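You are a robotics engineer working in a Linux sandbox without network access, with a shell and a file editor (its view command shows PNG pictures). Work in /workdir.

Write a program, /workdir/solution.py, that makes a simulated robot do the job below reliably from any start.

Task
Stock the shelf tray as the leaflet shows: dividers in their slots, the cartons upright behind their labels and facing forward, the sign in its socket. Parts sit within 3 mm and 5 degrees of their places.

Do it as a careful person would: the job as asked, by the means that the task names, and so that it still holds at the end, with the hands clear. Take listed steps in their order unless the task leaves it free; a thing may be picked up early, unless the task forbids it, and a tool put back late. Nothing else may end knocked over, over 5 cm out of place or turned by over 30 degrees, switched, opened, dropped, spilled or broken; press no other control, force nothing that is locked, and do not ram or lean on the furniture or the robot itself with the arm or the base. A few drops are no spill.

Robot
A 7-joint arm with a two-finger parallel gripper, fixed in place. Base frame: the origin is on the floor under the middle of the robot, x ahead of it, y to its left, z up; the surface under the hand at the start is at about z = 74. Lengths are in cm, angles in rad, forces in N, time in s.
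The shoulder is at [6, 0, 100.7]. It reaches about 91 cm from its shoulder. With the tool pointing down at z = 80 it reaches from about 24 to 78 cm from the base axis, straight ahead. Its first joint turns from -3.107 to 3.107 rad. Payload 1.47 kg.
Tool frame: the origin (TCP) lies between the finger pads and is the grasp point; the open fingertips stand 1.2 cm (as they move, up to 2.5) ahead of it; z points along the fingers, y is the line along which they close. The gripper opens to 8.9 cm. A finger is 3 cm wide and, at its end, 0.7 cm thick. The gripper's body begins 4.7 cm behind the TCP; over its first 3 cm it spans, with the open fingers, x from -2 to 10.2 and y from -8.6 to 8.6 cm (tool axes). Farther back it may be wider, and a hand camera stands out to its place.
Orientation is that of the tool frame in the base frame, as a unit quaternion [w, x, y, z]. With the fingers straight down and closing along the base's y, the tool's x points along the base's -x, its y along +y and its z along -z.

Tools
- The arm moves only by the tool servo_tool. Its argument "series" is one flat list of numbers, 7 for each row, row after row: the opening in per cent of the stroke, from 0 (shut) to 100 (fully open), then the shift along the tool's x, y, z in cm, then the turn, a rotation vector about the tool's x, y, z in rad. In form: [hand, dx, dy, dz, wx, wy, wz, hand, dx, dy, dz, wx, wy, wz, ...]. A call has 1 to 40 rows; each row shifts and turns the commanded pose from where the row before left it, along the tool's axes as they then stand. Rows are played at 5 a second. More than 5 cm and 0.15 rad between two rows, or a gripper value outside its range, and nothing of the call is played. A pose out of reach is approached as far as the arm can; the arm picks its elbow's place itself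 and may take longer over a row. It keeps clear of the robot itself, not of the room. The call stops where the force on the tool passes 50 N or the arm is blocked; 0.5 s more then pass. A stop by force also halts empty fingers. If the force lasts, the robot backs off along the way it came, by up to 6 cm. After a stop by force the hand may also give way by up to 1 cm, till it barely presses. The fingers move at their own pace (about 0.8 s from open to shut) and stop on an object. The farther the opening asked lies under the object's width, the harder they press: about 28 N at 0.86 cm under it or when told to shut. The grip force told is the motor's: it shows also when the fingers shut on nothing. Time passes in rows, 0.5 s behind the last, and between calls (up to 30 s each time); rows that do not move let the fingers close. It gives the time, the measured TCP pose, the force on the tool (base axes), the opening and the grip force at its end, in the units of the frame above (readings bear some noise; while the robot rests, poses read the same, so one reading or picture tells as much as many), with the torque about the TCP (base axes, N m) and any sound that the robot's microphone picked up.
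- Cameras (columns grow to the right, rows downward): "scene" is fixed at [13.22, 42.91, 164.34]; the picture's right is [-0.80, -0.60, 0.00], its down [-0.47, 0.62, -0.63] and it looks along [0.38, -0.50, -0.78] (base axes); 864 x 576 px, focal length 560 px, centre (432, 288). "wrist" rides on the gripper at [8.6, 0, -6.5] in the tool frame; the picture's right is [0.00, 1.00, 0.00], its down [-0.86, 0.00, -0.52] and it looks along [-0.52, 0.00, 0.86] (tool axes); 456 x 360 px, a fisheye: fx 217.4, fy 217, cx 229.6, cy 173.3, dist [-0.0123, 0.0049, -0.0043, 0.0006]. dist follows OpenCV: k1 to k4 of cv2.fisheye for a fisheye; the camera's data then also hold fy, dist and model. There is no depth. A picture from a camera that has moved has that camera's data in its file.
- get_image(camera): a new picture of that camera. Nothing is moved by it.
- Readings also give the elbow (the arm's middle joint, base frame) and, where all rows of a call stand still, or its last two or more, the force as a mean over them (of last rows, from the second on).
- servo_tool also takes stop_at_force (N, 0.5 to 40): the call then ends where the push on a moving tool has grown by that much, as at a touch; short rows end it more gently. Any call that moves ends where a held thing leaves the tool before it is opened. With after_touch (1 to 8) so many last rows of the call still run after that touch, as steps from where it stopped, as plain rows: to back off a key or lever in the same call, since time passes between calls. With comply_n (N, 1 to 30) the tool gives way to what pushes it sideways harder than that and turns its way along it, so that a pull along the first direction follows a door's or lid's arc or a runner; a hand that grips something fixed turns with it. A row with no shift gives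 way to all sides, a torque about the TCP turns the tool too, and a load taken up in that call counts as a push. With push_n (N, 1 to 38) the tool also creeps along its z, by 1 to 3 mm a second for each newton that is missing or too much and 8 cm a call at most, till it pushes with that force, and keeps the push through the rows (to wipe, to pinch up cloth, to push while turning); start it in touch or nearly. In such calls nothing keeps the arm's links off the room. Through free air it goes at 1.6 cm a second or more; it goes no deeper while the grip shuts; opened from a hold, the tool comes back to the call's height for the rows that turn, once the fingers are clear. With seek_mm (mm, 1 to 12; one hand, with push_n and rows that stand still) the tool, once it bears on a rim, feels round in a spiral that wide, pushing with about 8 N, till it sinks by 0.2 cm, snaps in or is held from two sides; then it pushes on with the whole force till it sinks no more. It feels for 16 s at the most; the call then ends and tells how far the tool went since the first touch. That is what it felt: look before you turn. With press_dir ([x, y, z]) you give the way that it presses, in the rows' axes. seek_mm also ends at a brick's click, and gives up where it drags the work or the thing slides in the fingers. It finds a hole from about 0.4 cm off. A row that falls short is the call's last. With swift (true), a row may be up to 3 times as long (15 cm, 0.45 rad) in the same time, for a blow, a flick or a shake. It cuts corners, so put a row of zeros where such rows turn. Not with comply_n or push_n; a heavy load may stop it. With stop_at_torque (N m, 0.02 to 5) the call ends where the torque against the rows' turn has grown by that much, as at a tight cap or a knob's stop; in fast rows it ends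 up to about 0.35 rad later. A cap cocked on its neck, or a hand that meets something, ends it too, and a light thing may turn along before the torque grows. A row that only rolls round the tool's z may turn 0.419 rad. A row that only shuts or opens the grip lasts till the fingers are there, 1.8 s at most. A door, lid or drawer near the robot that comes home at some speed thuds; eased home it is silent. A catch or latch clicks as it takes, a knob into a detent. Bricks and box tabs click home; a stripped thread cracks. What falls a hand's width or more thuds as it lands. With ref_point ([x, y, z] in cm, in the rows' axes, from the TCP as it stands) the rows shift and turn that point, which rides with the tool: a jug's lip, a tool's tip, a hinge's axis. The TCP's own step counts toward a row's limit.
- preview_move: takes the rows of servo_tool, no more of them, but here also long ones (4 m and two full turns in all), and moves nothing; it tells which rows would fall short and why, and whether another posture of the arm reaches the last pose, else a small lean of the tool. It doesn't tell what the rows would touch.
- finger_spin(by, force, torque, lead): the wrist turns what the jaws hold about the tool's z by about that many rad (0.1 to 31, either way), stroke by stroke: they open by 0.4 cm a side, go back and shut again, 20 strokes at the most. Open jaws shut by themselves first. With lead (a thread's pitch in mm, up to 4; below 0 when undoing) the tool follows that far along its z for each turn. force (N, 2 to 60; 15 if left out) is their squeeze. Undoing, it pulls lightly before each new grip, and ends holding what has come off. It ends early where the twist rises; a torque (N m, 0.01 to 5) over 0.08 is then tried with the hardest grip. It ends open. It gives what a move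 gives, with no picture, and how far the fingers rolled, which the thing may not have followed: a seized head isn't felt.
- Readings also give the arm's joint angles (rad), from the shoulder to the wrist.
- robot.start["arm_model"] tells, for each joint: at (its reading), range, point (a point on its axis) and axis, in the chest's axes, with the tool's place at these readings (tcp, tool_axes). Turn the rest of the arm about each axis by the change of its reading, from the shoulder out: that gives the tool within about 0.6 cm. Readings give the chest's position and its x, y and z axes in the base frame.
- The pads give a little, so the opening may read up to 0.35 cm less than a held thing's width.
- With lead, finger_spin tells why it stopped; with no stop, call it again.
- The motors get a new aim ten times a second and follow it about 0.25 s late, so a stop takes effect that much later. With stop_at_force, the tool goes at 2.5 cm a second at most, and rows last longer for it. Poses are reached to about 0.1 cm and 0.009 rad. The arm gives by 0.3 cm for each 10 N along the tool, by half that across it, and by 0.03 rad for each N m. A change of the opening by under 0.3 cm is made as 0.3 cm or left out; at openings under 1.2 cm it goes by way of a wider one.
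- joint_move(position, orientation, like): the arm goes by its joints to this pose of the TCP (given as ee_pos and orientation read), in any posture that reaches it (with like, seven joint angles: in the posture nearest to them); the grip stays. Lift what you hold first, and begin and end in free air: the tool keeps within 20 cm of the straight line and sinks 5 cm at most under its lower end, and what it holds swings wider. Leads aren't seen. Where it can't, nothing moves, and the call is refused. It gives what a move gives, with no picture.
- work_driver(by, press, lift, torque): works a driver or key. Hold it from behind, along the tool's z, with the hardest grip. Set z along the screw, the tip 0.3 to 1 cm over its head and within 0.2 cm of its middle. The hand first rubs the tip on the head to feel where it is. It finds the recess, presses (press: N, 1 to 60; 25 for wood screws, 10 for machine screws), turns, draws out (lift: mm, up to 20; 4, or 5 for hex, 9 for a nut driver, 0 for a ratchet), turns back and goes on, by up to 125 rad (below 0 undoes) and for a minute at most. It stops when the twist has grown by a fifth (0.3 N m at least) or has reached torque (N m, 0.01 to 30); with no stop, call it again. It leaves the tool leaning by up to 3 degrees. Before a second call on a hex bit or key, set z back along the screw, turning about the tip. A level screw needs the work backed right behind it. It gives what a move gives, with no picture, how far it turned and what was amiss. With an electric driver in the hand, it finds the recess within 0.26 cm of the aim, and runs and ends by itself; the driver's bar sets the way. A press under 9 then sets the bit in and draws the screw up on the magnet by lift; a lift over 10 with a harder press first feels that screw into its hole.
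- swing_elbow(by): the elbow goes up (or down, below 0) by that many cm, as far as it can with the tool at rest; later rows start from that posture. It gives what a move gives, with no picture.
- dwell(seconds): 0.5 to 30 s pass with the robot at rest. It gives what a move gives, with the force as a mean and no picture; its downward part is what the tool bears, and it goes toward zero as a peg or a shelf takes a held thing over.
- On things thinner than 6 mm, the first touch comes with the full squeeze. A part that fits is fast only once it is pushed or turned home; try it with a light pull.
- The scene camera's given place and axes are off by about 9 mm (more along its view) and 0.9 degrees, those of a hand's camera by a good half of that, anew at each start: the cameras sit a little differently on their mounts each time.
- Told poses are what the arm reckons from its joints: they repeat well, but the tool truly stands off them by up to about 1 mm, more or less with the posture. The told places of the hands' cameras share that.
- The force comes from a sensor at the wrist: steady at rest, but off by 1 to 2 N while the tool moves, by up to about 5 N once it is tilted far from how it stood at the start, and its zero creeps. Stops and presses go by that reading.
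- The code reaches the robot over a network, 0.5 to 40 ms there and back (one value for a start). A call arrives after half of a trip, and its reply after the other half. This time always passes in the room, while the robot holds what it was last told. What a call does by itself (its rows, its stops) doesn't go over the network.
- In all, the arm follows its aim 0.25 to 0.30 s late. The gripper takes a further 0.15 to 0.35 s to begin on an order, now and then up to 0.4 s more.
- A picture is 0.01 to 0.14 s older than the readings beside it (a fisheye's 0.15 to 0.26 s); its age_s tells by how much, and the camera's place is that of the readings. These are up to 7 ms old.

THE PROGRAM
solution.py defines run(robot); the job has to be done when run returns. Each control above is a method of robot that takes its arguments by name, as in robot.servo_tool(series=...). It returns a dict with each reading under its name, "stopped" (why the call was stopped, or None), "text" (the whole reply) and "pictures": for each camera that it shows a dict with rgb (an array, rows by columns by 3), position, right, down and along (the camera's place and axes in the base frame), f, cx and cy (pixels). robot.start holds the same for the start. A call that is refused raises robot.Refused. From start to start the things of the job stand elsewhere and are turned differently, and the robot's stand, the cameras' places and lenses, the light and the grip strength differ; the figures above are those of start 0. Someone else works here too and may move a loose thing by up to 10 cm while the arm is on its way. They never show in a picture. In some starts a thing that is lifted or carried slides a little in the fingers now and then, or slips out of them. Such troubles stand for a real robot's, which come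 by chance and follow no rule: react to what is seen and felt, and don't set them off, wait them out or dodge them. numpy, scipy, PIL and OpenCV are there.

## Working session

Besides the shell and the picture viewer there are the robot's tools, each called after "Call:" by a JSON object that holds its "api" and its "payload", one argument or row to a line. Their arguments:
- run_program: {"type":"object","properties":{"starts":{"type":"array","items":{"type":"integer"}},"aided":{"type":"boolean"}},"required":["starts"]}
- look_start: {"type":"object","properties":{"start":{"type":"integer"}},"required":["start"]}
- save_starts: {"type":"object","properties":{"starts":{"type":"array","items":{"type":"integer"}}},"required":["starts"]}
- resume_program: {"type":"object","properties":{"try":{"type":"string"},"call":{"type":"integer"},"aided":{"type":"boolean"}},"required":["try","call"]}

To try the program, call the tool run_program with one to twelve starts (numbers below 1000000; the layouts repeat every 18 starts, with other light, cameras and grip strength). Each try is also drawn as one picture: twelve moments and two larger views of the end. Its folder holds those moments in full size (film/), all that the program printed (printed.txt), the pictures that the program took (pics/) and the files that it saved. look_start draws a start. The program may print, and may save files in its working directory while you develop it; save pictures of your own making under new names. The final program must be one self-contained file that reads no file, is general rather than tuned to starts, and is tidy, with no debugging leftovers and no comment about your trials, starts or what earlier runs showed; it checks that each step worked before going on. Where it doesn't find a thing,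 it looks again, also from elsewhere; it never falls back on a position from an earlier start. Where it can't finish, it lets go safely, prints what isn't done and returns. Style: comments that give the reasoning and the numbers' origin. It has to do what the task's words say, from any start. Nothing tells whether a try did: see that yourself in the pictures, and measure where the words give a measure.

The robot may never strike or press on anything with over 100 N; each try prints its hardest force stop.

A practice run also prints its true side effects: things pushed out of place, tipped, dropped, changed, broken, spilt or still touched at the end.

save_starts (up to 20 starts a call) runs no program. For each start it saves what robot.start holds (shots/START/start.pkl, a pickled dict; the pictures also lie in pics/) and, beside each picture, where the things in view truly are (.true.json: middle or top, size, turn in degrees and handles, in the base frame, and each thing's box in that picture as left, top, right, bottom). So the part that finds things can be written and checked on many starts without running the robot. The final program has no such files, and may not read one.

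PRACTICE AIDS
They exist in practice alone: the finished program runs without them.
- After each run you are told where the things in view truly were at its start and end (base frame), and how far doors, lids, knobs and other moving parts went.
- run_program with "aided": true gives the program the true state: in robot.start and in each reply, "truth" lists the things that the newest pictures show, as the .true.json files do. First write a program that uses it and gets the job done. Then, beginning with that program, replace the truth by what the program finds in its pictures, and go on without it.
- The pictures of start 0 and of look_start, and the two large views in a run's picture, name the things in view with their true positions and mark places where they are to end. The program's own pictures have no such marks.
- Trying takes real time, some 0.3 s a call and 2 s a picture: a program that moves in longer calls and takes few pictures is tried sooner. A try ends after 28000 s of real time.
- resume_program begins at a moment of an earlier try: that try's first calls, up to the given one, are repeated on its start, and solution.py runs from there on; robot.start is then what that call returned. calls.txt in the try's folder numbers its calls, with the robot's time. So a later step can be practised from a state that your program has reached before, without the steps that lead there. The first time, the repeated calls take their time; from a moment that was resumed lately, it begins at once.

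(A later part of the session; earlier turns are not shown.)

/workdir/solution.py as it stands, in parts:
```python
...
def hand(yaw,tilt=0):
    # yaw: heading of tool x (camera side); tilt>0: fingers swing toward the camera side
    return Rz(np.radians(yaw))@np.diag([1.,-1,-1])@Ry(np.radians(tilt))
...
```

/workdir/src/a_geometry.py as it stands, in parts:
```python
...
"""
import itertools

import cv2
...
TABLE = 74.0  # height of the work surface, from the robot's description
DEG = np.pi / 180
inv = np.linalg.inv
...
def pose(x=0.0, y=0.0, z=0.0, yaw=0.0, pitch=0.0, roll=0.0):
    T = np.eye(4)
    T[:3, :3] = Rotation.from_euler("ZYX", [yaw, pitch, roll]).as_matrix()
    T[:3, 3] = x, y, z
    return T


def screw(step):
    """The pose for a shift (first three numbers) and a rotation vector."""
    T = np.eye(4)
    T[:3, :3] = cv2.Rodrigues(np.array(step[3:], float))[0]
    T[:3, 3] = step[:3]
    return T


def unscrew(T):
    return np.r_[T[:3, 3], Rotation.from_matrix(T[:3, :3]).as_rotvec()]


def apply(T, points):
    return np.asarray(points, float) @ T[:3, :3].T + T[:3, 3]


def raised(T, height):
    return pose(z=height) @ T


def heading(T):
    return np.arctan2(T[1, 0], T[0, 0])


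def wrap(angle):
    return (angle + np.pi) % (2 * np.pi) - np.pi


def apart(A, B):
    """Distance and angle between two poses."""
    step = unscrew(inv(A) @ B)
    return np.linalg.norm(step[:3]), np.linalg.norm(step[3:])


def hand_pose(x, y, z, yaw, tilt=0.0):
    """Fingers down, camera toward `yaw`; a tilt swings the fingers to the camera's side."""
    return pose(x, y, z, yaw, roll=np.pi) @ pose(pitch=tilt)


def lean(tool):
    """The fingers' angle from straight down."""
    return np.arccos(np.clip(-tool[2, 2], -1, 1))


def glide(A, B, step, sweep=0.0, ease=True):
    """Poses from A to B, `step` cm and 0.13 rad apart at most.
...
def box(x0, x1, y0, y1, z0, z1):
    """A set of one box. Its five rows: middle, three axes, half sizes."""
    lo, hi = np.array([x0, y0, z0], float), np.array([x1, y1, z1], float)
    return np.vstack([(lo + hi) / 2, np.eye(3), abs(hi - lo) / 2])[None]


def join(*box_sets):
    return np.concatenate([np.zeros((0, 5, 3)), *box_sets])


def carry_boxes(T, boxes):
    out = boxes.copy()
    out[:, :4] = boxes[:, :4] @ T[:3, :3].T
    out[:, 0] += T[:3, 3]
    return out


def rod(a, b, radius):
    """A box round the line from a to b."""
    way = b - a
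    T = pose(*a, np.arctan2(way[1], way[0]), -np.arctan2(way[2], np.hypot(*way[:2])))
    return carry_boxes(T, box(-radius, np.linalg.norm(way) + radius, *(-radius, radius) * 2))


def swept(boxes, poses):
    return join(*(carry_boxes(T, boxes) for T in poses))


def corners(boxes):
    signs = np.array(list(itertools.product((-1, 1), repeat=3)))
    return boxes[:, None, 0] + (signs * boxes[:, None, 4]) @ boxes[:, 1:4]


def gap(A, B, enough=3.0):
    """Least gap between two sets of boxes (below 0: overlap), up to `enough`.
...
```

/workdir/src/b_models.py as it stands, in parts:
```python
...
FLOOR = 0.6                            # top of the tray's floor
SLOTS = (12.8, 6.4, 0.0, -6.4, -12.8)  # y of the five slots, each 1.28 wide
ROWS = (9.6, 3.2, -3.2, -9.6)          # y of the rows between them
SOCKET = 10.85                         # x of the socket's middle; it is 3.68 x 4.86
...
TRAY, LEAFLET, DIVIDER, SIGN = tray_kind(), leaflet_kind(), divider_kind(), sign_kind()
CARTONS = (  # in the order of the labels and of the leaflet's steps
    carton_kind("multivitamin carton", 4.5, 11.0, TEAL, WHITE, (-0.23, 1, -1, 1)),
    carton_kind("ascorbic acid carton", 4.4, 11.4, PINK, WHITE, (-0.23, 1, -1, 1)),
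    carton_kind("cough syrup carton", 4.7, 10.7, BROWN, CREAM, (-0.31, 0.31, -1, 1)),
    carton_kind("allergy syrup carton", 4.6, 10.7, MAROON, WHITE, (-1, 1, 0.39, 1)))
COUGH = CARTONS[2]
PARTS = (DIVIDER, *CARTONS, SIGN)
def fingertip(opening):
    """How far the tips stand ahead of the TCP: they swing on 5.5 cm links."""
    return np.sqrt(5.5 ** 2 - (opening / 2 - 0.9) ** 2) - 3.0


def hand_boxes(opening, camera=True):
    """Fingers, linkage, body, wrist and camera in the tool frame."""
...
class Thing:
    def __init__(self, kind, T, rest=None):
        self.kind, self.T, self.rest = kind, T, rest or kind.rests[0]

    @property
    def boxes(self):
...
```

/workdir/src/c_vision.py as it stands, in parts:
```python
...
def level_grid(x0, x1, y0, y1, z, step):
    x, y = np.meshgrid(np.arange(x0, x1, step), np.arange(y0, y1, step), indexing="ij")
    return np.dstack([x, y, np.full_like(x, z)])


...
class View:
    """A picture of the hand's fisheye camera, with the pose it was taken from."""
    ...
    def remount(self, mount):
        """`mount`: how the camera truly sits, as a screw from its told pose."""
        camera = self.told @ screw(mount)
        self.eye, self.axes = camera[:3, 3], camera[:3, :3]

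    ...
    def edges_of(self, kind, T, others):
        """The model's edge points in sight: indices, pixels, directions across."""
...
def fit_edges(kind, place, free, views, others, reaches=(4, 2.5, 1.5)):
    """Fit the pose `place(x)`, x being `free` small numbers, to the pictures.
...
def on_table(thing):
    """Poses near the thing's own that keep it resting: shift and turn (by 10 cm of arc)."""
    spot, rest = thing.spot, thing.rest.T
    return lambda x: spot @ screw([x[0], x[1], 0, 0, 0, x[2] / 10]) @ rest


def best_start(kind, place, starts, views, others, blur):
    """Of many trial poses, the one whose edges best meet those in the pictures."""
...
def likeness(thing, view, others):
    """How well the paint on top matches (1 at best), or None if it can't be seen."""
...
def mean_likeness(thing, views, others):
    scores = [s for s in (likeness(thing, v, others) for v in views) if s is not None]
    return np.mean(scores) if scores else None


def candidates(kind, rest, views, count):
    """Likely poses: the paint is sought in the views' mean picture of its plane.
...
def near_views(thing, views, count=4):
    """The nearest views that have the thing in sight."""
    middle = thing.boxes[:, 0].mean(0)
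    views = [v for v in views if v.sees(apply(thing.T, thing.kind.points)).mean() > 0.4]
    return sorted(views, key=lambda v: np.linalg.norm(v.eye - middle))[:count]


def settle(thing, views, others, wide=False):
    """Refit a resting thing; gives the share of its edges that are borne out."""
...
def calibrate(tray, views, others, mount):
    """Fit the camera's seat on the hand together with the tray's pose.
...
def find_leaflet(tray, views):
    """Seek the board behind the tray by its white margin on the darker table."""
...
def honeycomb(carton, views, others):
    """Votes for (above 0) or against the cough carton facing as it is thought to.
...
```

```bash
cd /workdir; cat > src/d_arm.py <<'E'
# --------------------------------------------------------------------- arm

class Trouble(Exception):
    """Things are not as they were thought to be; the table must be looked over anew."""


def tool_pose(reply):
    T = pose(*reply["ee_pos"])
    T[:3, :3] = Rotation.from_quat(np.roll(reply["orientation"], -1)).as_matrix()
    return T


class Joints:
    """The arm's geometry, to know beforehand what it reaches."""

    def __init__(self, start):
        model, chest = start["arm_model"], pose(*start["chest position"])
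        chest[:3, :3] = np.transpose(start["chest axes"])
        tool = pose(*model["tcp"])
        tool[:3, :3] = np.transpose(model["tool_axes"])
        self.at, self.tool = np.array(model["at"]), chest @ tool
        self.points = apply(chest, model["point"])
        self.axes = np.array(model["axis"]) @ chest[:3, :3].T
        self.axes /= np.linalg.norm(self.axes, axis=1, keepdims=True)
        self.low, self.high = np.transpose(model["range"]) + [[0.2], [-0.2]]
        self.low[3] = 0.65  # with a straighter elbow the arm follows badly

    def forward(self, angles):
        T, points, axes = np.eye(4), [], []
        for point, axis, turn in zip(self.points, self.axes, angles - self.at):
            points.append(apply(T, point))
            axes.append(T[:3, :3] @ axis)
            joint = screw([0, 0, 0, *(axis * turn)])
            joint[:3, 3] = point - joint[:3, :3] @ point
            T = T @ joint
        return T @ self.tool, np.array(points), np.array(axes)

    def bearing(self, T):
        """Direction and distance of a pose from the first joint's axis."""
        x, y = T[:2, 3] - self.points[0, :2]
        return np.arctan2(y, x), np.hypot(x, y)

    def solve(self, T):
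        """Joint angles for a tool pose with the elbow up, or None."""
        azimuth = self.bearing(T)[0]
        angles = np.array([azimuth, 0.3, 0, 1.5, 0, 1.2, wrap(azimuth - np.arctan2(T[0, 1], -T[1, 1]))])
        for _ in range(20):
            now, points, axes = self.forward(angles)
            turn = cv2.Rodrigues(T[:3, :3] @ now[:3, :3].T)[0].ravel()
            miss = np.r_[T[:3, 3] - now[:3, 3], 30 * turn]
            if np.linalg.norm(miss) < 0.1:
                angles[6] = wrap(angles[6])
                return angles if ((angles > self.low) & (angles < self.high)).all() else None
            slope = np.c_[np.cross(axes, now[:3, 3] - points), 30 * axes]
            slope[2] = 0  # the upper arm stays unrolled
            step = np.linalg.solve(slope @ slope.T + np.eye(7), slope @ miss)
            angles += step / max(1, abs(step).max() / 0.6)
        return None

    def links(self, angles):
        """Boxes round the forearm and the wrist."""
        tool, points, _ = self.forward(angles)
        return join(rod(points[3], points[5], 5.5), rod(points[5], apply(tool, (0, 0, -25)), 5))


class Arm:
    """Moves the tool. Rows add to the pose last commanded, so that is kept as `aim`."""

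    STROKE = 8.9

    def __init__(self, robot):
        self.robot, self.joints = robot, Joints(robot.start)
        self.note(robot.start)
        self.aim, self.asked = self.tool, self.STROKE

    def note(self, reply):
        self.tool, self.opening = tool_pose(reply), reply["grip_width"]
        self.angles = np.array(reply["joint angles"])
        return reply

    def play(self, poses, **options):
        """Go through these poses, one per row; gives the reason for a stop, if any."""
        for first in range(0, len(poses), 40):
            series = []
            for T in poses[first:first + 40]:
                series += [100 * (self.asked / self.STROKE), *unscrew(inv(self.aim) @ T)]
                self.aim = T
            stopped = self.note(self.robot.servo_tool(series=[float(v) for v in series], **options))["stopped"]
            shift, turn = apart(self.aim, self.tool)
            if stopped or shift > 0.8 or turn > 0.05:
                self.aim = self.tool
                return stopped or "fell short"
        return None

    def follow(self, poses):
        stopped = self.play(poses)
        if stopped:
            raise Trouble(f"the arm stopped: {stopped}")

    def steer(self, target):
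        """Come to a near pose as closely as the joints' friction allows."""
        self.follow(glide(self.aim, target, 1.5))
        for _ in range(3):
            miss = unscrew(inv(self.tool) @ target)
            if np.linalg.norm(miss[:3]) < 0.05 and np.linalg.norm(miss[3:]) < 0.004:
                break
            self.aim = target @ screw(-0.7 * miss)  # then the aim was short of the target
            self.follow([target])

    def feel(self, target, step=0.2):
        """Go to the target unless something is touched first; gives the way that is left.

        A stop acts 0.25 s late and the arm gives 0.3 cm per 10 N, so at the usual
        1 cm/s a touch ends with under 15 N.
        """
        stopped = self.play(glide(self.aim, target, step, ease=False), stop_at_force=5)
        return np.linalg.norm(target[:3, 3] - self.tool[:3, 3]) if stopped else 0.0

    def rise(self, height):
        self.follow(glide(self.aim, raised(self.aim, height), 2))

    def grip(self, opening):
        self.asked = float(np.clip(opening, 0, self.STROKE))
        self.play([self.aim])

    def picture(self):
        # A picture is up to 0.26 s older than the readings, so the arm rests first.
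        self.note(self.robot.dwell(seconds=0.5))
        return self.robot.get_image(camera="wrist")["pictures"]["wrist"]

    def is_free(self, T, boxes, obstacles, margin):
        """Can the tool stand at T with these boxes, and the arm, clear of the obstacles?"""
        if gap(carry_boxes(T, boxes), obstacles, margin) < margin:
            return False
        angles = self.joints.solve(T)
        return angles is not None and gap(self.joints.links(angles), obstacles) > 1

    def travel(self, target, obstacles, load=join(), margin=1.5):
        """Up, across at the least height that is clear, and down to the target."""
        angles = self.joints.solve(target)
        if angles is None:
            raise Trouble("a pose is out of reach")
        # The last joint can't turn all the way round, which decides the way to turn.
        sweep = (angles[0] - angles[6]) - (self.angles[0] - self.angles[6])
        boxes, start = join(hand_boxes(self.asked if len(load) == 0 else self.opening), load), self.aim
        for lift, bow in itertools.product((0, 2, 4, 6, 9, 12, 15, 19), (0, 8, 16)):
            height = max(start[2, 3], target[2, 3]) + lift
            first, last = (raised(T, height - T[2, 3]) for T in (start, target))
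            across = glide(first, last, 4 - bow / 8, sweep)
            length = np.linalg.norm(last[:2, 3] - first[:2, 3]) + 1e-6
            for T in across:  # bowed toward the robot, the way leads round the leaflet
                T[0, 3] -= min(bow, length / 2) * np.sin(np.pi * np.linalg.norm(T[:2, 3] - first[:2, 3]) / length)
            if gap(swept(boxes, [first, *across]), obstacles, margin) >= margin:
                break
        else:
            raise Trouble("no way is free")
        up, down = (glide(a, b, 2.5) if apart(a, b)[0] > 0.01 else [] for a, b in ((start, first), (last, target)))
        self.follow(up + across + down)


E
cat > src/e_scene.py <<'E'
# ------------------------------------------------------------------- scene

GROUND = box(10, 120, -90, 90, TABLE - 5, TABLE)
HIGH = TABLE + 29  # the leaflet, at 26.5, is the tallest thing


class Scene:
    """What stands where, kept up to date with the hand camera."""

    def __init__(self, arm):
        self.arm, self.mount = arm, np.zeros(6)
        self.tray, self.leaflet, self.parts = None, None, []
        self.surveys = 0

    def boxes(self, *but):
        return join(*(t.boxes for t in (self.tray, self.leaflet, *self.parts) if t and t not in but))

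    def missing(self, kind):
        return kind.count - sum(t.kind is kind for t in self.parts)

    def look(self):
        picture = self.arm.picture()
        return View(picture, self.arm.tool, self.arm.opening, self.mount)

    def tour(self, poses):
        """Pictures from those of the poses that the open hand can get to."""
        views, obstacles = [], self.boxes()
        for T in poses:
            if self.arm.is_free(T, hand_boxes(Arm.STROKE), obstacles, 3):
                self.arm.travel(T, obstacles)
                if self.arm.asked < Arm.STROKE:
                    self.arm.grip(Arm.STROKE)
                views.append(self.look())
        return views

    def overview(self):
        """Two arcs of views that cover the arm's reach; each time from new places."""
        self.surveys += 1
        shift, (x, y, _) = 11 * np.sin(2.4 * (self.surveys - 1)), self.arm.joints.points[0]
        poses = []
        for reach, tilt, azimuths in ((56, 35, (-44, -22, 0, 22, 44)), (42, 8, (48, 24, 0, -24, -48))):
            for azimuth in (np.add(azimuths, shift)) * DEG:
                poses.append(hand_pose(x + reach * np.cos(azimuth), y + reach * np.sin(azimuth),
                                       HIGH, azimuth, tilt * DEG))
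        return self.tour(poses)

    def round_about(self, xy, height, yaws, tilt=10 * DEG):
        """Poses from which the camera looks at a spot of the table from these sides."""
        poses = []
        for yaw in yaws:
            T = hand_pose(0, 0, TABLE + height, yaw, tilt)
            eye, along = apply(T, (8.6, 0, -6.5)), T[:3, :3] @ (-0.52, 0, 0.86)  # as the camera is mounted
            T[:2, 3] = xy - (eye + along * (TABLE + 4 - eye[2]) / along[2])[:2]
            poses.append(T)
        return poses

    def survey(self):
        """Look the table over: find the tray and the leaflet, and account for every part."""
        views = self.overview()
        moved = not (self.tray and settle(Thing(TRAY, self.tray.T), views, self.boxes(self.tray)) > 0.6)
        if moved:
            self.find_tray(views)
        leaflet, share = find_leaflet(self.tray, views)
        if share > 0.5:
            self.leaflet = leaflet
        elif not self.leaflet:
            raise Trouble("the leaflet was not found")
        self.parts = [t for t in self.parts if self.confirm(t, views, tolerant=True)]
        self.search(views)
        if moved:  # close views with the hand turned far round pin down the camera's seat
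            close = self.tour(self.round_about(self.tray.xy, 22, np.array([-140, -70, 0, 70, 140]) * DEG))
            self.seat_camera(self.tray, close + near_views(self.tray, views), views + close)
            views += close
            for thing in self.parts:
                settle(thing, views, self.boxes(thing))
        self.search(views)
        for thing in self.parts:
            if thing.kind is COUGH and not thing.faced:
                self.find_front(thing, views)

    def seat_camera(self, tray, views, all_views):
        mount, share = calibrate(tray, views, self.boxes(self.tray), self.mount)
        if share > 0.6:
            self.tray, self.mount = tray, mount
        for view in all_views:
            view.remount(self.mount)
        return share > 0.6

    def find_tray(self, views):
        for tray in candidates(TRAY, TRAY.rests[0], views, 4):
            near = near_views(tray, views, 7)
            if near and self.seat_camera(tray, near, views):
                return
        raise Trouble("the tray was not found")

    def score(self, thing, views, wide=False):
        """Refit a thing; gives how well its edges and its paint agree, from 0 to 1."""
        others = self.boxes(thing)
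        share = settle(thing, views, others, wide)
        paint = mean_likeness(thing, near_views(thing, views), others)
        return share * (0.7 if paint is None else paint)

    def confirm(self, thing, views, tolerant=False):
        """Is it still about there? If `tolerant`, an earlier, closer fit is kept."""
        before = thing.T
        good = self.score(thing, views) > 0.3
        shift, turn = apart(before, thing.T)
        if not good or (tolerant and shift < 0.3 and turn < 4 * DEG):
            thing.T = before
        return good

    def search(self, views):
        """Seek the parts that are not accounted for, the best matches first."""
        found = []
        for kind in (k for k in PARTS if self.missing(k)):
            for rest in kind.rests:
                for thing in candidates(kind, rest, views, kind.count + 3):
                    if gap(thing.boxes, self.boxes()) > -1:
                        found.append((self.score(thing, views, wide=True), thing))
        for score, thing in sorted(found, key=lambda f: -f[0]):
            if score > 0.42 and self.missing(thing.kind) and gap(thing.boxes, self.boxes()) > -0.3:
                self.parts.append(thing)

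    def find_front(self, carton, views):
        votes = honeycomb(carton, views, self.boxes(carton))
        yaws = heading(carton.spot) + np.array([0, 180, 40, 220, -40, 140]) * DEG
        for T in self.round_about(carton.xy, 21, yaws, 0):
            if abs(votes) < 0.4:
                votes += honeycomb(carton, self.tour([T]), self.boxes(carton))
        if votes < 0:
            carton.T = carton.T @ pose(yaw=np.pi)
            carton.rest = carton.kind.rests[0]
        carton.faced = abs(votes) >= 0.4

    def check_round(self, view, middle, but):
        """Make sure that the parts in plain sight near a spot have not been moved."""
        for thing in self.parts:
            others = self.boxes(thing)
            if thing is not but and np.linalg.norm(thing.xy - middle) < 15:
                paint = likeness(thing, view, others)
                if paint is not None and paint < 0.55 and not self.confirm(thing, [view]):
                    raise Trouble(f"a {thing.kind.name} is not where it was")

    def refit_tray(self, view):
        """Placing goes by the tray as seen in the same picture as the part in the hand."""
        others = self.boxes(self.tray)
        if len(view.edges_of(TRAY, self.tray.T, others)[0]) > 150:
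            T, share = fit_edges(TRAY, on_table(self.tray), 3, [view], others)
            if share < 0.4:
                raise Trouble("the tray is not where it was")
            self.tray.T = T


E
cat > src/f_plan.py <<'E'
# ---------------------------------------------------------------- planning

def places(kind):
    """Where the leaflet wants the parts of a kind, in the tray's frame."""
    if kind is DIVIDER:
        return [pose(0, y, FLOOR) for y in SLOTS]
    if kind is SIGN:
        return [pose(SOCKET, 0, FLOOR)]
    # A row is 15 long and holds three; the widest cartons keep 0.22 off its ends. The ends
    # come first: they can be taken by any faces, the middle one only by its sides.
    end = min(5.0, 7.5 - kind.size[0] / 2 - 0.22)
    return [pose(x, ROWS[CARTONS.index(kind)], FLOOR) for x in (end, -end, 0)]


def alike(kind, T):
    """The poses that look the same as T."""
    return [T] if kind in CARTONS else [T, T @ pose(yaw=np.pi)]


Grasp = namedtuple("Grasp", "T width cost")  # T: the tool in the thing's frame
Move = namedtuple("Move", "cost thing grasp opening goal")
RELEASE = 0.5  # extra opening for letting go; two rows of cartons are only 1.75 apart


@functools.lru_cache(None)
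def grasps(kind):
    """All ways to take a thing, with the pads 1.4 cm past the point of the pinch."""
    found = []
    for (frame, width, cost), yaw, tilt in itertools.product(kind.pinches, (0, np.pi), range(-180, 180, 12)):
        T = frame @ hand_pose(0, 0, 0, yaw, tilt * DEG) @ pose(z=1.4 - fingertip(width))
        if gap(carry_boxes(T, hand_boxes(width + RELEASE)), kind.boxes) > 0.2:
            found.append(Grasp(T, width, cost))
    return found


class Planner:
    """Chooses how to take a thing and where to put it, so that the hand touches nothing else."""

    def __init__(self, scene):
        self.scene, self.arm = scene, scene.arm
        self.area = None

    def room(self, T, opening, obstacles):
        """The hand's least clearance on its way straight down to T."""
        return gap(swept(hand_boxes(opening), [raised(T, h) for h in (0, 3, 6, 10)]), obstacles, 1.0)

    def reaches(self, T, obstacles):
        """Both T and the carrying height over it must be in reach."""
        return all(self.arm.is_free(raised(T, h), join(), obstacles, 0) for h in (0, 14))

    def best_move(self, thing, goals, without=()):
        """The best way to bring a thing to one of the goals, or None."""
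        obstacles = join(self.scene.boxes(thing, *without), GROUND)
        loose = join(*(t.boxes for t in self.scene.parts if t is not thing and t not in without))
        goals = [G for G in goals if gap(carry_boxes(G, thing.kind.boxes), loose) > -0.05]
        options = []
        for grasp, goal in itertools.product(grasps(thing.kind), goals):
            leans = np.array([lean(T @ grasp.T) for T in (thing.T, goal)])
            if leans.max() < 62 * DEG:
                options.append((grasp.cost + (leans ** 2).sum() * 2, grasp, goal))
        best = None
        for cost, grasp, goal in sorted(options, key=lambda option: option[0]):
            if best and cost >= best.cost:
                break
            pick, put = thing.T @ grasp.T, goal @ grasp.T
            room = self.room(put, grasp.width + RELEASE, obstacles)
            if room < 0.15:
                continue
            # Open as wide as leaves the fingers as much room outside as inside.
            slack, outside = max(((s, self.room(pick, grasp.width + 2 * s, obstacles))
                                  for s in (1.1, 0.75, 0.5, 0.3)), key=min)
            cost += 3 * (1 - min(slack, outside)) + 2 * max(0, 0.6 - room)
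            # The camera sees best from the far side, and the wrist is then far from its limit.
            cost += 0.2 * (1 - np.cos(heading(put)))
            if outside >= 0.25 and (not best or cost < best.cost):
                if self.reaches(pick, obstacles) and self.reaches(put, obstacles):
                    best = Move(cost, thing, grasp, grasp.width + 2 * slack, goal)
        return best

    def free_spots(self, thing):
        """Roomy spots within easy reach. The table is known to lie between the things found."""
        if self.area is None:
            feet = corners(self.scene.boxes(self.scene.leaflet)).reshape(-1, 3)
            self.area = ConvexHull(feet[feet[:, 2] < TABLE + 1, :2]).equations
        spots = level_grid(25, 75, -60, 60, TABLE, 2.5).reshape(-1, 3)
        spots = spots[(spots[:, :2] @ self.area[:, :2].T + self.area[:, 2]).max(1) < -2.5]
        obstacles, post = self.scene.boxes(thing), box(0, 0.1, 0, 0.1, 0, 15)
        ranked = []
        for spot in (pose(*s) for s in spots):
            room = gap(carry_boxes(spot, post), obstacles, 8)
            if room > 4.5 and 28 < self.arm.joints.bearing(spot)[1] < 62:
                ranked.append((0.04 * np.linalg.norm(spot[:2, 3] - thing.xy) - room, spot))
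        chosen = []
        for _, spot in sorted(ranked, key=lambda r: r[0]):
            if all(apart(spot, other)[0] > 6 for other in chosen):
                chosen.append(spot)
        return chosen[:6]

    def park(self, thing, wanted=lambda parked: True):
        """A move to a free spot, upright, such that `wanted` holds of the thing standing there."""
        turns = sorted(range(-180, 180, 30), key=abs)
        for spot, turn in itertools.product(self.free_spots(thing), turns):
            goal = spot @ pose(yaw=turn * DEG)
            if gap(carry_boxes(goal, thing.kind.boxes), self.scene.boxes(thing)) > 1.5:
                move = self.best_move(thing, [goal])
                if move and wanted(Thing(thing.kind, goal)):
                    return move
        return None

    def next_move(self, things, goals, movable):
        """Bring one of the things to a goal; failing that, make that possible."""
        moves = [m for m in (self.best_move(t, goals) for t in things) if m]
        if moves:
            return min(moves, key=lambda m: m.cost)
        for thing in things:  # turn it on a free spot, to take it anew
            move = self.park(thing, lambda parked, thing=thing: self.best_move(parked, goals, [thing]))
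            if move:
                return move
        spots = [t.xy for t in things] + [G[:2, 3] for G in goals]
        for blocker in sorted((t for t in movable if t not in things),
                              key=lambda t: np.linalg.norm(spots - t.xy, axis=1).min())[:6]:
            if any(self.best_move(t, goals, [blocker]) for t in things):
                move = self.park(blocker, lambda parked: np.linalg.norm(spots - parked.xy, axis=1).min() > 12)
                if move:
                    return move
        return None


E
python - <<'E'
p='/workdir/src/a_geometry.py'; s=open(p).read()
s=s.replace("import itertools\n","import functools\nimport itertools\nfrom collections import namedtuple\n"); open(p,'w').write(s)
p='/workdir/src/b_models.py'; s=open(p).read()
s=s.replace("rest or kind.rests[0]\n","rest or kind.rests[0]\n        self.faced = False  # whether its front has been told from its back\n"); open(p,'w').write(s)
E
cat > src/g_job.py <<'E'
# --------------------------------------------------------------------- job

def in_hand(kind, held, view, others):
    """Refit the pose of a held thing in the tool frame: it may have slid between the pads."""
    def place(x):  # it slides and pitches freely; the pads leave it little other play
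        return view.tool @ screw([x[0], 0.3 * x[3], x[1], x[4] / 40, x[2] / 10, x[5] / 40]) @ held

    starts = np.array([(x, z, pitch, 0, 0, 0) for x in np.arange(-1.2, 1.3, 0.2)
                       for z in np.arange(-0.6, 2.7, 0.2) for pitch in np.arange(-3, 3.1, 0.3)])
    fits = [fit_edges(kind, p, 6, [view], others) for p in (place, best_start(kind, place, starts, [view], others, 1.5))]
    T, share = max(fits, key=lambda fit: fit[1])
    return inv(view.tool) @ T, share


class Job:
    def __init__(self, robot):
        self.arm = Arm(robot)
        self.scene = Scene(self.arm)
        self.planner = Planner(self.scene)
        self.holding = None

    def goals(self, kind):
        return [self.scene.tray.T @ P for P in places(kind)]

    def sits(self, thing, goal):
        """The task allows 3 mm and 5 degrees; the rest is left for the camera's error."""
        return any(shift < 0.2 and turn < 3 * DEG for shift, turn in
                   (apart(thing.T, G) for G in alike(thing.kind, goal)))

    def open_goals(self, kind):
        return [G for G in self.goals(kind) if not any(t.kind is kind and self.sits(t, G) for t in self.scene.parts)]

    def loose(self):
        return [t for t in self.scene.parts if not any(self.sits(t, G) for G in self.goals(t.kind))]

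    def take(self, move):
        """Look at the thing from just over it, go down, and grip."""
        arm, scene, thing = self.arm, self.scene, move.thing
        planned = thing.T
        if arm.tool[2, 3] > TABLE + 20 or move.opening < arm.asked:
            arm.grip(move.opening)
        arm.travel(raised(thing.T @ move.grasp.T, 6), scene.boxes())
        arm.grip(move.opening)
        view = scene.look()
        if not scene.confirm(thing, [view]):
            raise Trouble(f"the {thing.kind.name} is not where it was")
        scene.check_round(view, thing.xy, thing)
        shift, turn = apart(planned, thing.T)
        if shift > 0.4 or turn > 4 * DEG:
            return False  # the plan no longer fits
        pick = thing.T @ move.grasp.T
        arm.steer(raised(pick, 4))
        if arm.feel(pick) > 0.3:
            arm.rise(5)
            raise Trouble(f"the fingers met something on their way to the {thing.kind.name}")
        arm.grip(move.grasp.width - 0.9)  # from 0.86 under the width on they press with full force
        if abs(arm.opening - move.grasp.width) > 0.4:
            arm.grip(move.opening)
            arm.rise(6)
            raise Trouble(f"the fingers did not find the {thing.kind.name}")
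        held = inv(arm.tool) @ thing.T
        # The pads centre it and turn it square to themselves.
        square = inv(move.grasp.T)
        square[[0, 2], 3] = held[[0, 2], 3]
        self.holding = (thing, move.grasp, square)
        return True

    def look_in_hand(self):
        """Refit the held thing and the tray; gives the thing's pose in the tool frame."""
        (thing, grasp, held), scene = self.holding, self.scene
        view = scene.look()
        if abs(self.arm.opening - grasp.width) > 0.4:
            raise Trouble(f"the {thing.kind.name} slipped out")
        fitted, share = in_hand(thing.kind, held, view, scene.boxes(thing))
        held = fitted if share > 0.4 else held
        thing.T, self.holding = view.tool @ held, (thing, grasp, held)
        scene.refit_tray(view)
        return held

    def put(self, goal):
        """Carry the held thing over the goal, set it down and look how it stands."""
        arm, scene, (thing, grasp, held) = self.arm, self.scene, self.holding
        in_tray = inv(scene.tray.T) @ goal
        load, obstacles = carry_boxes(held, thing.kind.boxes), scene.boxes(thing)
        hover = next(raised(goal, h) for h in np.arange(5.0, 30)
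                     if gap(carry_boxes(raised(goal, h), thing.kind.boxes), obstacles) >= 2.5)
        arm.travel(hover @ inv(held), obstacles, load, 2.4)
        for miss in itertools.count():
            left = 0
            # The second look is from 1 cm over the tray's walls; the last way ends past the floor.
            for height in (3.6, -0.4):
                held = self.look_in_hand()
                target = scene.tray.T @ in_tray @ inv(held)
                arm.steer(raised(target, arm.tool[2, 3] - target[2, 3]))
                left = arm.feel(raised(target, height)) + height
                if left > max(height, 0) + 0.25:
                    break
            if left < 0.25:
                break
            if miss == 3:
                raise Trouble(f"the {thing.kind.name} does not go down to its place")
            arm.rise(2)
        thing.T, thing.rest = scene.tray.T @ in_tray, thing.kind.rests[0]
        self.let_go(grasp.width)
        view = scene.look()
        scene.refit_tray(view)
        if not scene.confirm(thing, [view]):
            raise Trouble(f"the {thing.kind.name} does not stand where it was put")

    def let_go(self, width):
        self.arm.grip(max(width + RELEASE, 1.6))  # under 1.2 the fingers would open wider first
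        self.holding = None
        self.arm.rise(7)

    def step(self):
        """Do the next move in the leaflet's order; False if none is left."""
        kind = next((k for k in PARTS if self.open_goals(k)), None)
        if kind is None:
            return False
        loose, goals = self.loose(), self.open_goals(kind)
        things = [t for t in loose if t.kind is kind]
        if not things:
            raise Trouble(f"a {kind.name} was not found")
        if kind in CARTONS and len(goals) > 1:
            goals = [G for G in goals if apart(G, self.goals(kind)[2])[0] > 1]
        move = self.planner.next_move(things, [A for G in goals for A in alike(kind, G)], loose)
        if move is None:
            raise Trouble(f"no way was found to place a {kind.name}")
        if self.take(move):
            self.put(move.goal)
        return True

    def do(self):
        troubles, fresh = 0, False
        for _ in range(60):
            try:
                if not fresh:
                    self.scene.survey()
                    fresh = True
                if not self.step():
                    break
            except Trouble as trouble:
                print(trouble)
                fresh, troubles = False, troubles + 1
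                if self.holding:
                    self.let_go(self.holding[1].width)
                if troubles > 3:
                    break


def run(robot):
    Job(robot).do()
E
cat > dev/debug.py <<'E'


# ======== development logging (never in the final file) ========
import pickle, time, traceback
np.set_printoptions(precision=2, suppress=True, linewidth=170)
_LOG = open('log.txt', 'w'); _VIEWS = []; _S = {}
def L(*a):
    print(f"[{_S.get('n',0)} t={_S.get('t',0):.0f} cpu={time.process_time():.0f}]", *a, file=_LOG, flush=True)
def _p(T): return f"({T[0,3]:.2f},{T[1,3]:.2f},{T[2,3]:.2f} y{heading(T)/DEG:.1f} l{min(lean(T),np.pi-lean(T))/DEG:.1f})"
class _Robot:
    def __init__(s, r): s.r = r; s.start = r.start; s.Refused = r.Refused
    def __getattr__(s, name):
        f = getattr(s.r, name)
        def g(**k):
            r = f(**k); _S['n'] = _S.get('n', 0) + 1; _S['t'] = r.get('t') or _S.get('t', 0)
            if r.get('truth'): _S['truth'] = r['truth']
            if name != 'get_image': _S['last'] = r
            if name == 'servo_tool':
                L('   servo', len(k['series']) // 7, 'F' if 'stop_at_force' in k else '', r['ee_pos'], 'f', r['ft_force'], 'g', r['grip_width'], r['grip_force'], 'q', np.array(r['joint angles']), r['stopped'] or '', 'SOUND' + r['text'].split('sound')[1][:60] if 'sound' in r['text'] else '')
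            return r
        return g
def _wrap(cls, name, before=None, after=None):
    f = getattr(cls, name)
    def g(*a, **k):
        if before: before(*a, **k)
        r = f(*a, **k)
        if after: after(r, *a, **k)
        return r
    setattr(cls, name, g)
def _state(sc): return [(t.kind.name, t.T.copy(), t.kind.rests.index(t.rest)) for t in (sc.tray, sc.leaflet, *sc.parts) if t]
def _look(v, sc):
    _VIEWS.append(dict(pic=v.picture, tool=v.tool, opening=sc.arm.opening, mount=sc.mount.copy(), state=_state(sc), truth=_S.get('truth'), n=_S['n'])); _S['truth'] = None
    L('  view', len(_VIEWS) - 1)
def _err(t):
    tr = _VIEWS[-1]['truth'] or []
    c = apply(t.T, (0, 0, t.kind.size[2] / 2))
    e = [(*(c - q['centre']), wrap(heading(t.T) - (q['yaw'] + 90) * DEG) / DEG) for q in tr if t.kind.name in q['name'] and np.linalg.norm(c - q['centre']) < 3]
    return 'err' + str(np.array(e[0])) if e else ''
_wrap(Scene, 'look', after=_look)
_wrap(Scene, 'survey', after=lambda r, s: L('SURVEY', 'tray', _p(s.tray.T), 'mount', s.mount[:3], s.mount[3:] / DEG, 'missing', [k.name for k in PARTS if s.missing(k)], '\n', *[f'{t.kind.name[:5]}{t.kind.rests.index(t.rest)}{_p(t.T)}' for t in s.parts]))
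_wrap(Scene, 'score', after=lambda r, s, t, v, wide=False: L('  score', t.kind.name[:5], t.kind.rests.index(t.rest), f'{r:.2f}', _p(t.T), _err(t) if len(v) == 1 else '') if len(v) == 1 or (r < .5 and not wide) or (wide and r > .3) else 0)
_wrap(Scene, 'refit_tray', after=lambda r, s, v: L('  tray', _p(s.tray.T), len(v.edges_of(TRAY, s.tray.T, s.boxes(s.tray))[0])))
_wrap(Job, 'take', before=lambda j, m: L('MOVE', m.thing.kind.name, _p(m.thing.T), '->', _p(inv(j.scene.tray.T) @ m.goal), f'cost {m.cost:.2f} open {m.opening:.1f} grasp', _p(m.grasp.T)))
_ih = in_hand
def in_hand(kind, held, view, others):
    r = _ih(kind, held, view, others); d = unscrew(r[0] @ inv(held))
    L('  inhand', f'{r[1]:.2f}', d[:3], d[3:] / DEG, _err(Thing(kind, view.tool @ r[0]))); return r
_ti = Trouble.__init__
def _tinit(s, m): L('TROUBLE', m); _ti(s, m)
Trouble.__init__ = _tinit
_run = run
def run(robot):
    try: _run(_Robot(robot))
    except Exception: L(traceback.format_exc()); print(traceback.format_exc()[-600:])
    finally:
        L('END'); pickle.dump(dict(views=_VIEWS, start={k: v for k, v in robot.start.items() if k != 'pictures'}), open('views.pkl', 'wb'))
E
cat > build.sh <<'E'
#!/bin/bash
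# ./build.sh [extra dev files...]  -> solution.py
cd /workdir; cat src/[a-y]_*.py "$@" > solution.py; python -m py_compile solution.py
E
chmod +x build.sh
cat > dev/only_survey.py <<'E'
Job.step = lambda s: False
E
cat dev/only_survey.py dev/debug.py > /dev/null; ./build.sh dev/debug.py dev/only_survey.py
```

```text
(no output)
```

Call:
{"api": "run_program", "payload": {
  "starts": [0],
  "aided": true
}}

```text
start 0: the program ran to its end; ended at 96 s after 45 calls; force stops 0; side effects: none; picture: runs/007_start0/film.png
truly, at the start (base frame, cm): shelf divider middle [40.4, 10.6, 77.0], turned -101.0 degrees; shelf divider middle [45.4, 17.0, 77.0], turned -94.0 degrees; shelf divider middle [42.7, 24.5, 77.0], turned -83.0 degrees; shelf divider middle [39.9, -32.7, 77.0], turned -89.0 degrees; shelf divider middle [43.5, -36.1, 77.0], turned -91.0 degrees; multivitamin carton middle [68.1, -32.7, 79.5], turned 103.0 degrees; multivitamin carton middle [57.5, 11.7, 79.5], turned -87.0 degrees; multivitamin carton middle [66.6, 28.5, 79.5], turned -169.0 degrees; ascorbic acid carton middle [56.6, 35.4, 79.7], turned -47.0 degrees; ascorbic acid carton middle [68.0, -42.2, 79.7], turned -25.0 degrees; ascorbic acid carton middle [57.6, -30.6, 79.7], turned -106.0 degrees; cough syrup carton middle [56.3, 22.6, 79.3], turned 5.0 degrees; cough syrup carton middle [64.6, -49.6, 79.3], turned -95.0 degrees; cough syrup carton middle [52.1, -49.1, 79.3], turned 164.0 degrees; allergy syrup carton middle [73.4, 22.4, 79.3], turned -89.0 degrees; allergy syrup carton middle [50.9, -41.0, 79.3], turned -170.0 degrees
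truly, at the end (base frame, cm): shelf divider middle [40.4, 10.6, 77.0], turned -101.0 degrees; shelf divider middle [45.4, 17.0, 77.0], turned -94.0 degrees; shelf divider middle [42.7, 24.5, 77.0], turned -83.0 degrees; shelf divider middle [39.9, -32.7, 77.0], turned -89.0 degrees; shelf divider middle [43.5, -36.1, 77.0], turned -91.0 degrees; multivitamin carton middle [68.1, -32.7, 79.5], turned 103.0 degrees; multivitamin carton middle [57.5, 11.7, 79.5], turned -87.0 degrees; multivitamin carton middle [66.6, 28.5, 79.5], turned -169.0 degrees; ascorbic acid carton middle [56.6, 35.4, 79.7], turned -47.0 degrees; ascorbic acid carton middle [68.0, -42.2, 79.7], turned -25.0 degrees; ascorbic acid carton middle [57.6, -30.6, 79.7], turned -106.0 degrees; cough syrup carton middle [56.3, 22.6, 79.3], turned 5.0 degrees; cough syrup carton middle [64.6, -49.6, 79.3], turned -95.0 degrees; cough syrup carton middle [52.1, -49.1, 79.3], turned 164.0 degrees; allergy syrup carton middle [73.4, 22.4, 79.3], turned -89.0 degrees; allergy syrup carton middle [50.9, -41.0, 79.3], turned -170.0 degrees
```

```bash
cd /workdir; cut -c1-1200 runs/007_start0/log.txt | grep -v view; cat runs/007_start0/calls.txt | head -5
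```

```text
[1 t=9 cpu=0]    servo 40  [46.3, -38.88, 102.99] f [0.2, -0.3, 0.0] g 8.88 0.1 q [-0.67 -0.1  -0.09  2.22 -0.02  0.4   0.02]  
[4 t=12 cpu=0]    servo 9  [57.91, -20.86, 103.02] f [0.2, -0.4, -0.2] g 8.88 0.1 q [-0.46 -0.1   0.08  2.23  0.01  0.4  -0.01]  
[7 t=15 cpu=0]    servo 9  [61.96, 0.08, 103.04] f [0.3, -0.1, 0.3] g 8.88 0.0 q [-0.24 -0.1   0.24  2.23  0.06  0.4  -0.05]  
[10 t=19 cpu=0]    servo 10  [57.89, 21.0, 103.08] f [0.0, -0.7, 0.0] g 8.88 0.0 q [-0.03 -0.11  0.41  2.22  0.1   0.4  -0.07]  
[13 t=23 cpu=0]    servo 13  [46.21, 38.91, 103.11] f [0.3, 0.0, 0.0] g 8.88 0.2 q [ 0.1  -0.12  0.66  2.22  0.17  0.41 -0.13]  
[16 t=28 cpu=0]    servo 16  [34.09, 31.23, 103.13] f [0.0, 0.1, 0.0] g 8.88 0.1 q [ 0.18 -0.37  0.57  2.2   0.24  1.13 -0.2 ]  
[19 t=31 cpu=1]    servo 7  [44.37, 17.1, 103.04] f [0.4, -0.1, 0.0] g 8.88 0.1 q [-0.06 -0.34  0.41  2.2   0.16  1.11 -0.13]  
[22 t=34 cpu=1]    servo 7  [47.95, 0.0, 103.01] f [0.1, 0.3, -0.1] g 8.88 0.1 q [-0.25 -0.32  0.21  2.21  0.09  1.1  -0.07]  
[25 t=37 cpu=1]    servo 7  [44.37, -17.07, 103.02] f [0.2, -0.3, -0.1] g 8.88 0.1 q [-0.44 -0.31  0.02  2.21  0.01  1.1  -0.01]  
[28 t=40 cpu=1]    servo 7  [34.08, -31.24, 103.01] f [0.4, 0.1, -0.2] g 8.88 0.1 q [-0.63 -0.31 -0.18  2.21 -0.06  1.1   0.05]  
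[30 t=41 cpu=6]   score divid 0 0.75 (42.86,24.59,74.00 y6.6 l0.0) 
[30 t=41 cpu=6]   score divid 0 0.69 (43.61,-36.05,74.00 y-1.2 l0.0) 
[30 t=41 cpu=6]   score divid 0 0.65 (40.06,-32.69,74.00 y1.3 l0.0) 
[30 t=41 cpu=6]   score divid 0 0.64 (40.57,10.67,74.00 y-10.7 l0.0) 
[30 t=41 cpu=6]   score divid 0 0.67 (45.50,17.12,74.00 y-4.5 l0.0) 
[30 t=41 cpu=9]   score multi 0 0.81 (68.15,-32.64,74.00 y-166.4 l0.0) 
[30 t=41 cpu=9]   score multi 0 0.78 (57.62,11.78,74.00 y2.8 l0.0) 
[30 t=41 cpu=9]   score multi 0 0.79 (66.74,28.60,74.00 y-79.0 l0.0) 
[30 t=41 cpu=9]   score multi 0 0.30 (67.10,-32.88,74.00 y14.6 l0.0) 
[30 t=41 cpu=11]   score ascor 0 0.80 (68.13,-42.11,74.00 y64.9 l0.0) 
[30 t=41 cpu=11]   score ascor 0 0.84 (57.75,-30.58,74.00 y-15.7 l0.0) 
[30 t=41 cpu=12]   score ascor 0 0.83 (56.74,35.50,74.00 y43.1 l0.0) 
[30 t=41 cpu=14]   score cough 0 0.72 (64.65,-49.52,74.00 y-5.0 l0.0) 
[30 t=41 cpu=14]   score cough 0 0.64 (52.21,-49.04,74.00 y-106.6 l0.0) 
[30 t=41 cpu=14]   score cough 0 0.66 (56.44,22.61,74.00 y94.5 l0.0) 
[30 t=41 cpu=17]   score aller 0 0.79 (51.00,-40.95,74.00 y-80.3 l0.0) 
[30 t=41 cpu=17]   score aller 0 0.78 (66.93,12.64,74.00 y17.0 l0.0) 
[30 t=41 cpu=17]   score aller 0 0.68 (73.50,22.48,74.00 y1.0 l0.0) 
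[30 t=41 cpu=19]   score sign 0 0.66 (40.92,-49.55,74.00 y-3.7 l0.0) 
[30 t=41 cpu=19]   score sign 0 0.66 (40.92,-49.55,74.00 y-3.7 l0.0) 
[31 t=66 cpu=19]    servo 30  [54.06, -11.61, 96.03] f [0.4, 0.5, -0.1] g 8.88 0.0 q [-0.46  0.18  0.31  1.83 -0.2   1.26  2.36]  
[34 t=72 cpu=19]    servo 22  [57.06, -12.46, 96.01] f [0.3, -0.2, -0.1] g 8.88 0.1 q [-0.61  0.14  0.45  1.93 -0.25  1.01  1.18]  
[37 t=79 cpu=19]    servo 30  [58.74, -9.92, 96.13] f [0.3, 0.0, 0.1] g 8.88 0.0 q [-0.69  0.12  0.51  1.98 -0.04  0.88 -0.16]  
[40 t=87 cpu=19]    servo 30  [57.05, -7.43, 96.09] f [0.5, -0.4, 0.5] g 8.88 0.1 q [-0.86  0.17  0.69  1.91  0.07  1.06 -1.44]  
[43 t=95 cpu=19]    servo 32  [54.03, -8.21, 96.08] f [0.3, 0.0, 0.0] g 8.88 0.0 q [-0.9   0.25  0.77  1.81 -0.08  1.3  -2.56]  
[45 t=96 cpu=21] SURVEY tray (56.06,-9.99,74.00 y-0.1 l0.0) mount [ 0.43 -0.46 -0.17] [-0.18 -0.16  0.04] missing [] 
 ascor0(57.71,-30.55,74.00 y-16.1 l0.0) ascor0(56.73,35.48,74.00 y43.0 l0.0) multi0(68.11,-32.65,74.00 y-166.8 l0.0) ascor0(68.09,-42.12,74.00 y64.7 l0.0) multi0(66.72,28.57,74.00 y-79.2 l0.0) aller0(50.97,-40.95,74.00 y-80.1 l0.0) aller0(66.89,12.60,74.00 y17.0 l0.0) multi0(57.61,11.74,74.00 y2.8 l0.0) divid0(42.84,24.56,74.00 y6.6 l0.0) cough0(64.60,-49.53,74.00 y-5.1 l0.0) divid0(43.57,-36.05,74.00 y-1.2 l0.0) aller0(73.51,22.43,74.00 y0.3 l0.0) divid0(45.50,17.04,74.00 y-4.6 l0.0) sign0(40.90,-49.55,74.00 y-3.9 l0.0) cough0(56.43,22.60,74.00 y94.8 l0.0) divid0(40.02,-32.69,74.00 y1.3 l0.0) cough0(52.17,-49.06,74.00 y-106.8 l0.0) divid0(40.55,10.60,74.00 y-10.7 l0.0)
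[45 t=96 cpu=21] END
1 8.6 s servo_tool
2 9.6 s dwell
3 9.6 s get_image
4 11.9 s servo_tool
5 12.9 s dwell
```

```bash
cd /workdir; python - <<'E'
p='src/d_arm.py'; s=open(p).read()
s=s.replace('''        sweep = (angles[0] - angles[6]) - (self.angles[0] - self.angles[6])
''','''        sweep = self.joints.bearing(target)[0] - self.joints.bearing(self.aim)[0] - angles[6] + self.angles[6]
        sweep += wrap(hand_yaw(target) - hand_yaw(self.aim) - sweep)
''')
s=s.replace("wrap(azimuth - np.arctan2(T[0, 1], -T[1, 1]))","wrap(azimuth - hand_yaw(T))")
open(p,'w').write(s)
p='src/a_geometry.py'; s=open(p).read()
s=s.replace('''def lean(tool)''','''def hand_yaw(tool):
    return np.arctan2(tool[0, 1], -tool[1, 1])


def lean(tool)''')
open(p,'w').write(s)
E
./build.sh dev/debug.py
```

```text
(no output)
```

Call:
{"api": "run_program", "payload": {
  "starts": [0],
  "aided": true
}}

```text
start 0: the program ran to its end; ended at 1590 s after 917 calls; force stops 0; side effects: none; picture: runs/008_start0/film.png
truly, at the start (base frame, cm): shelf divider middle [40.4, 10.6, 77.0], turned -101.0 degrees; shelf divider middle [45.4, 17.0, 77.0], turned -94.0 degrees; shelf divider middle [42.7, 24.5, 77.0], turned -83.0 degrees; shelf divider middle [39.9, -32.7, 77.0], turned -89.0 degrees; shelf divider middle [43.5, -36.1, 77.0], turned -91.0 degrees; multivitamin carton middle [68.1, -32.7, 79.5], turned 103.0 degrees; multivitamin carton middle [57.5, 11.7, 79.5], turned -87.0 degrees; multivitamin carton middle [66.6, 28.5, 79.5], turned -169.0 degrees; ascorbic acid carton middle [56.6, 35.4, 79.7], turned -47.0 degrees; ascorbic acid carton middle [68.0, -42.2, 79.7], turned -25.0 degrees; ascorbic acid carton middle [57.6, -30.6, 79.7], turned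 -106.0 degrees; cough syrup carton middle [56.3, 22.6, 79.3], turned 5.0 degrees; cough syrup carton middle [64.6, -49.6, 79.3], turned -95.0 degrees; cough syrup carton middle [52.1, -49.1, 79.3], turned 164.0 degrees; allergy syrup carton middle [73.4, 22.4, 79.3], turned -89.0 degrees; allergy syrup carton middle [50.9, -41.0, 79.3], turned -170.0 degrees
truly, at the end (base frame, cm): shelf divider middle [56.0, -3.6, 77.6], turned -90.0 degrees; shelf divider middle [56.0, -10.1, 77.6], turned 90.0 degrees; shelf divider middle [56.0, 2.7, 77.6], turned 90.0 degrees; shelf divider middle [56.1, -22.8, 77.6], turned -90.0 degrees; shelf divider middle [56.0, -16.5, 77.6], turned 90.0 degrees; multivitamin carton middle [55.9, -0.4, 80.1], turned -90.0 degrees; multivitamin carton middle [50.9, -0.2, 80.1], turned -91.0 degrees; multivitamin carton middle [61.0, -0.3, 80.1], turned -90.0 degrees; ascorbic acid carton middle [61.0, -6.9, 80.3], turned -90.0 degrees; ascorbic acid carton middle [56.0, -6.9, 80.3], turned -90.0 degrees; ascorbic acid carton middle [50.9, -6.7, 80.3], turned -90.0 degrees; cough syrup carton middle [60.9, -13.2, 79.9], turned -90.0 degrees; cough syrup carton middle [56.0, -13.2, 79.9], turned -90.0 degrees; cough syrup carton middle [51.1, -13.2, 79.9], turned -91.0 degrees; allergy syrup carton middle [56.1, -19.4, 79.9], turned -90.0 degrees; allergy syrup carton middle [60.9, -19.5, 79.9], turned -90.0 degrees
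no way was found to place a ascorbic acid carton
a divider was not found
a divider was not found
a divider was not found
```

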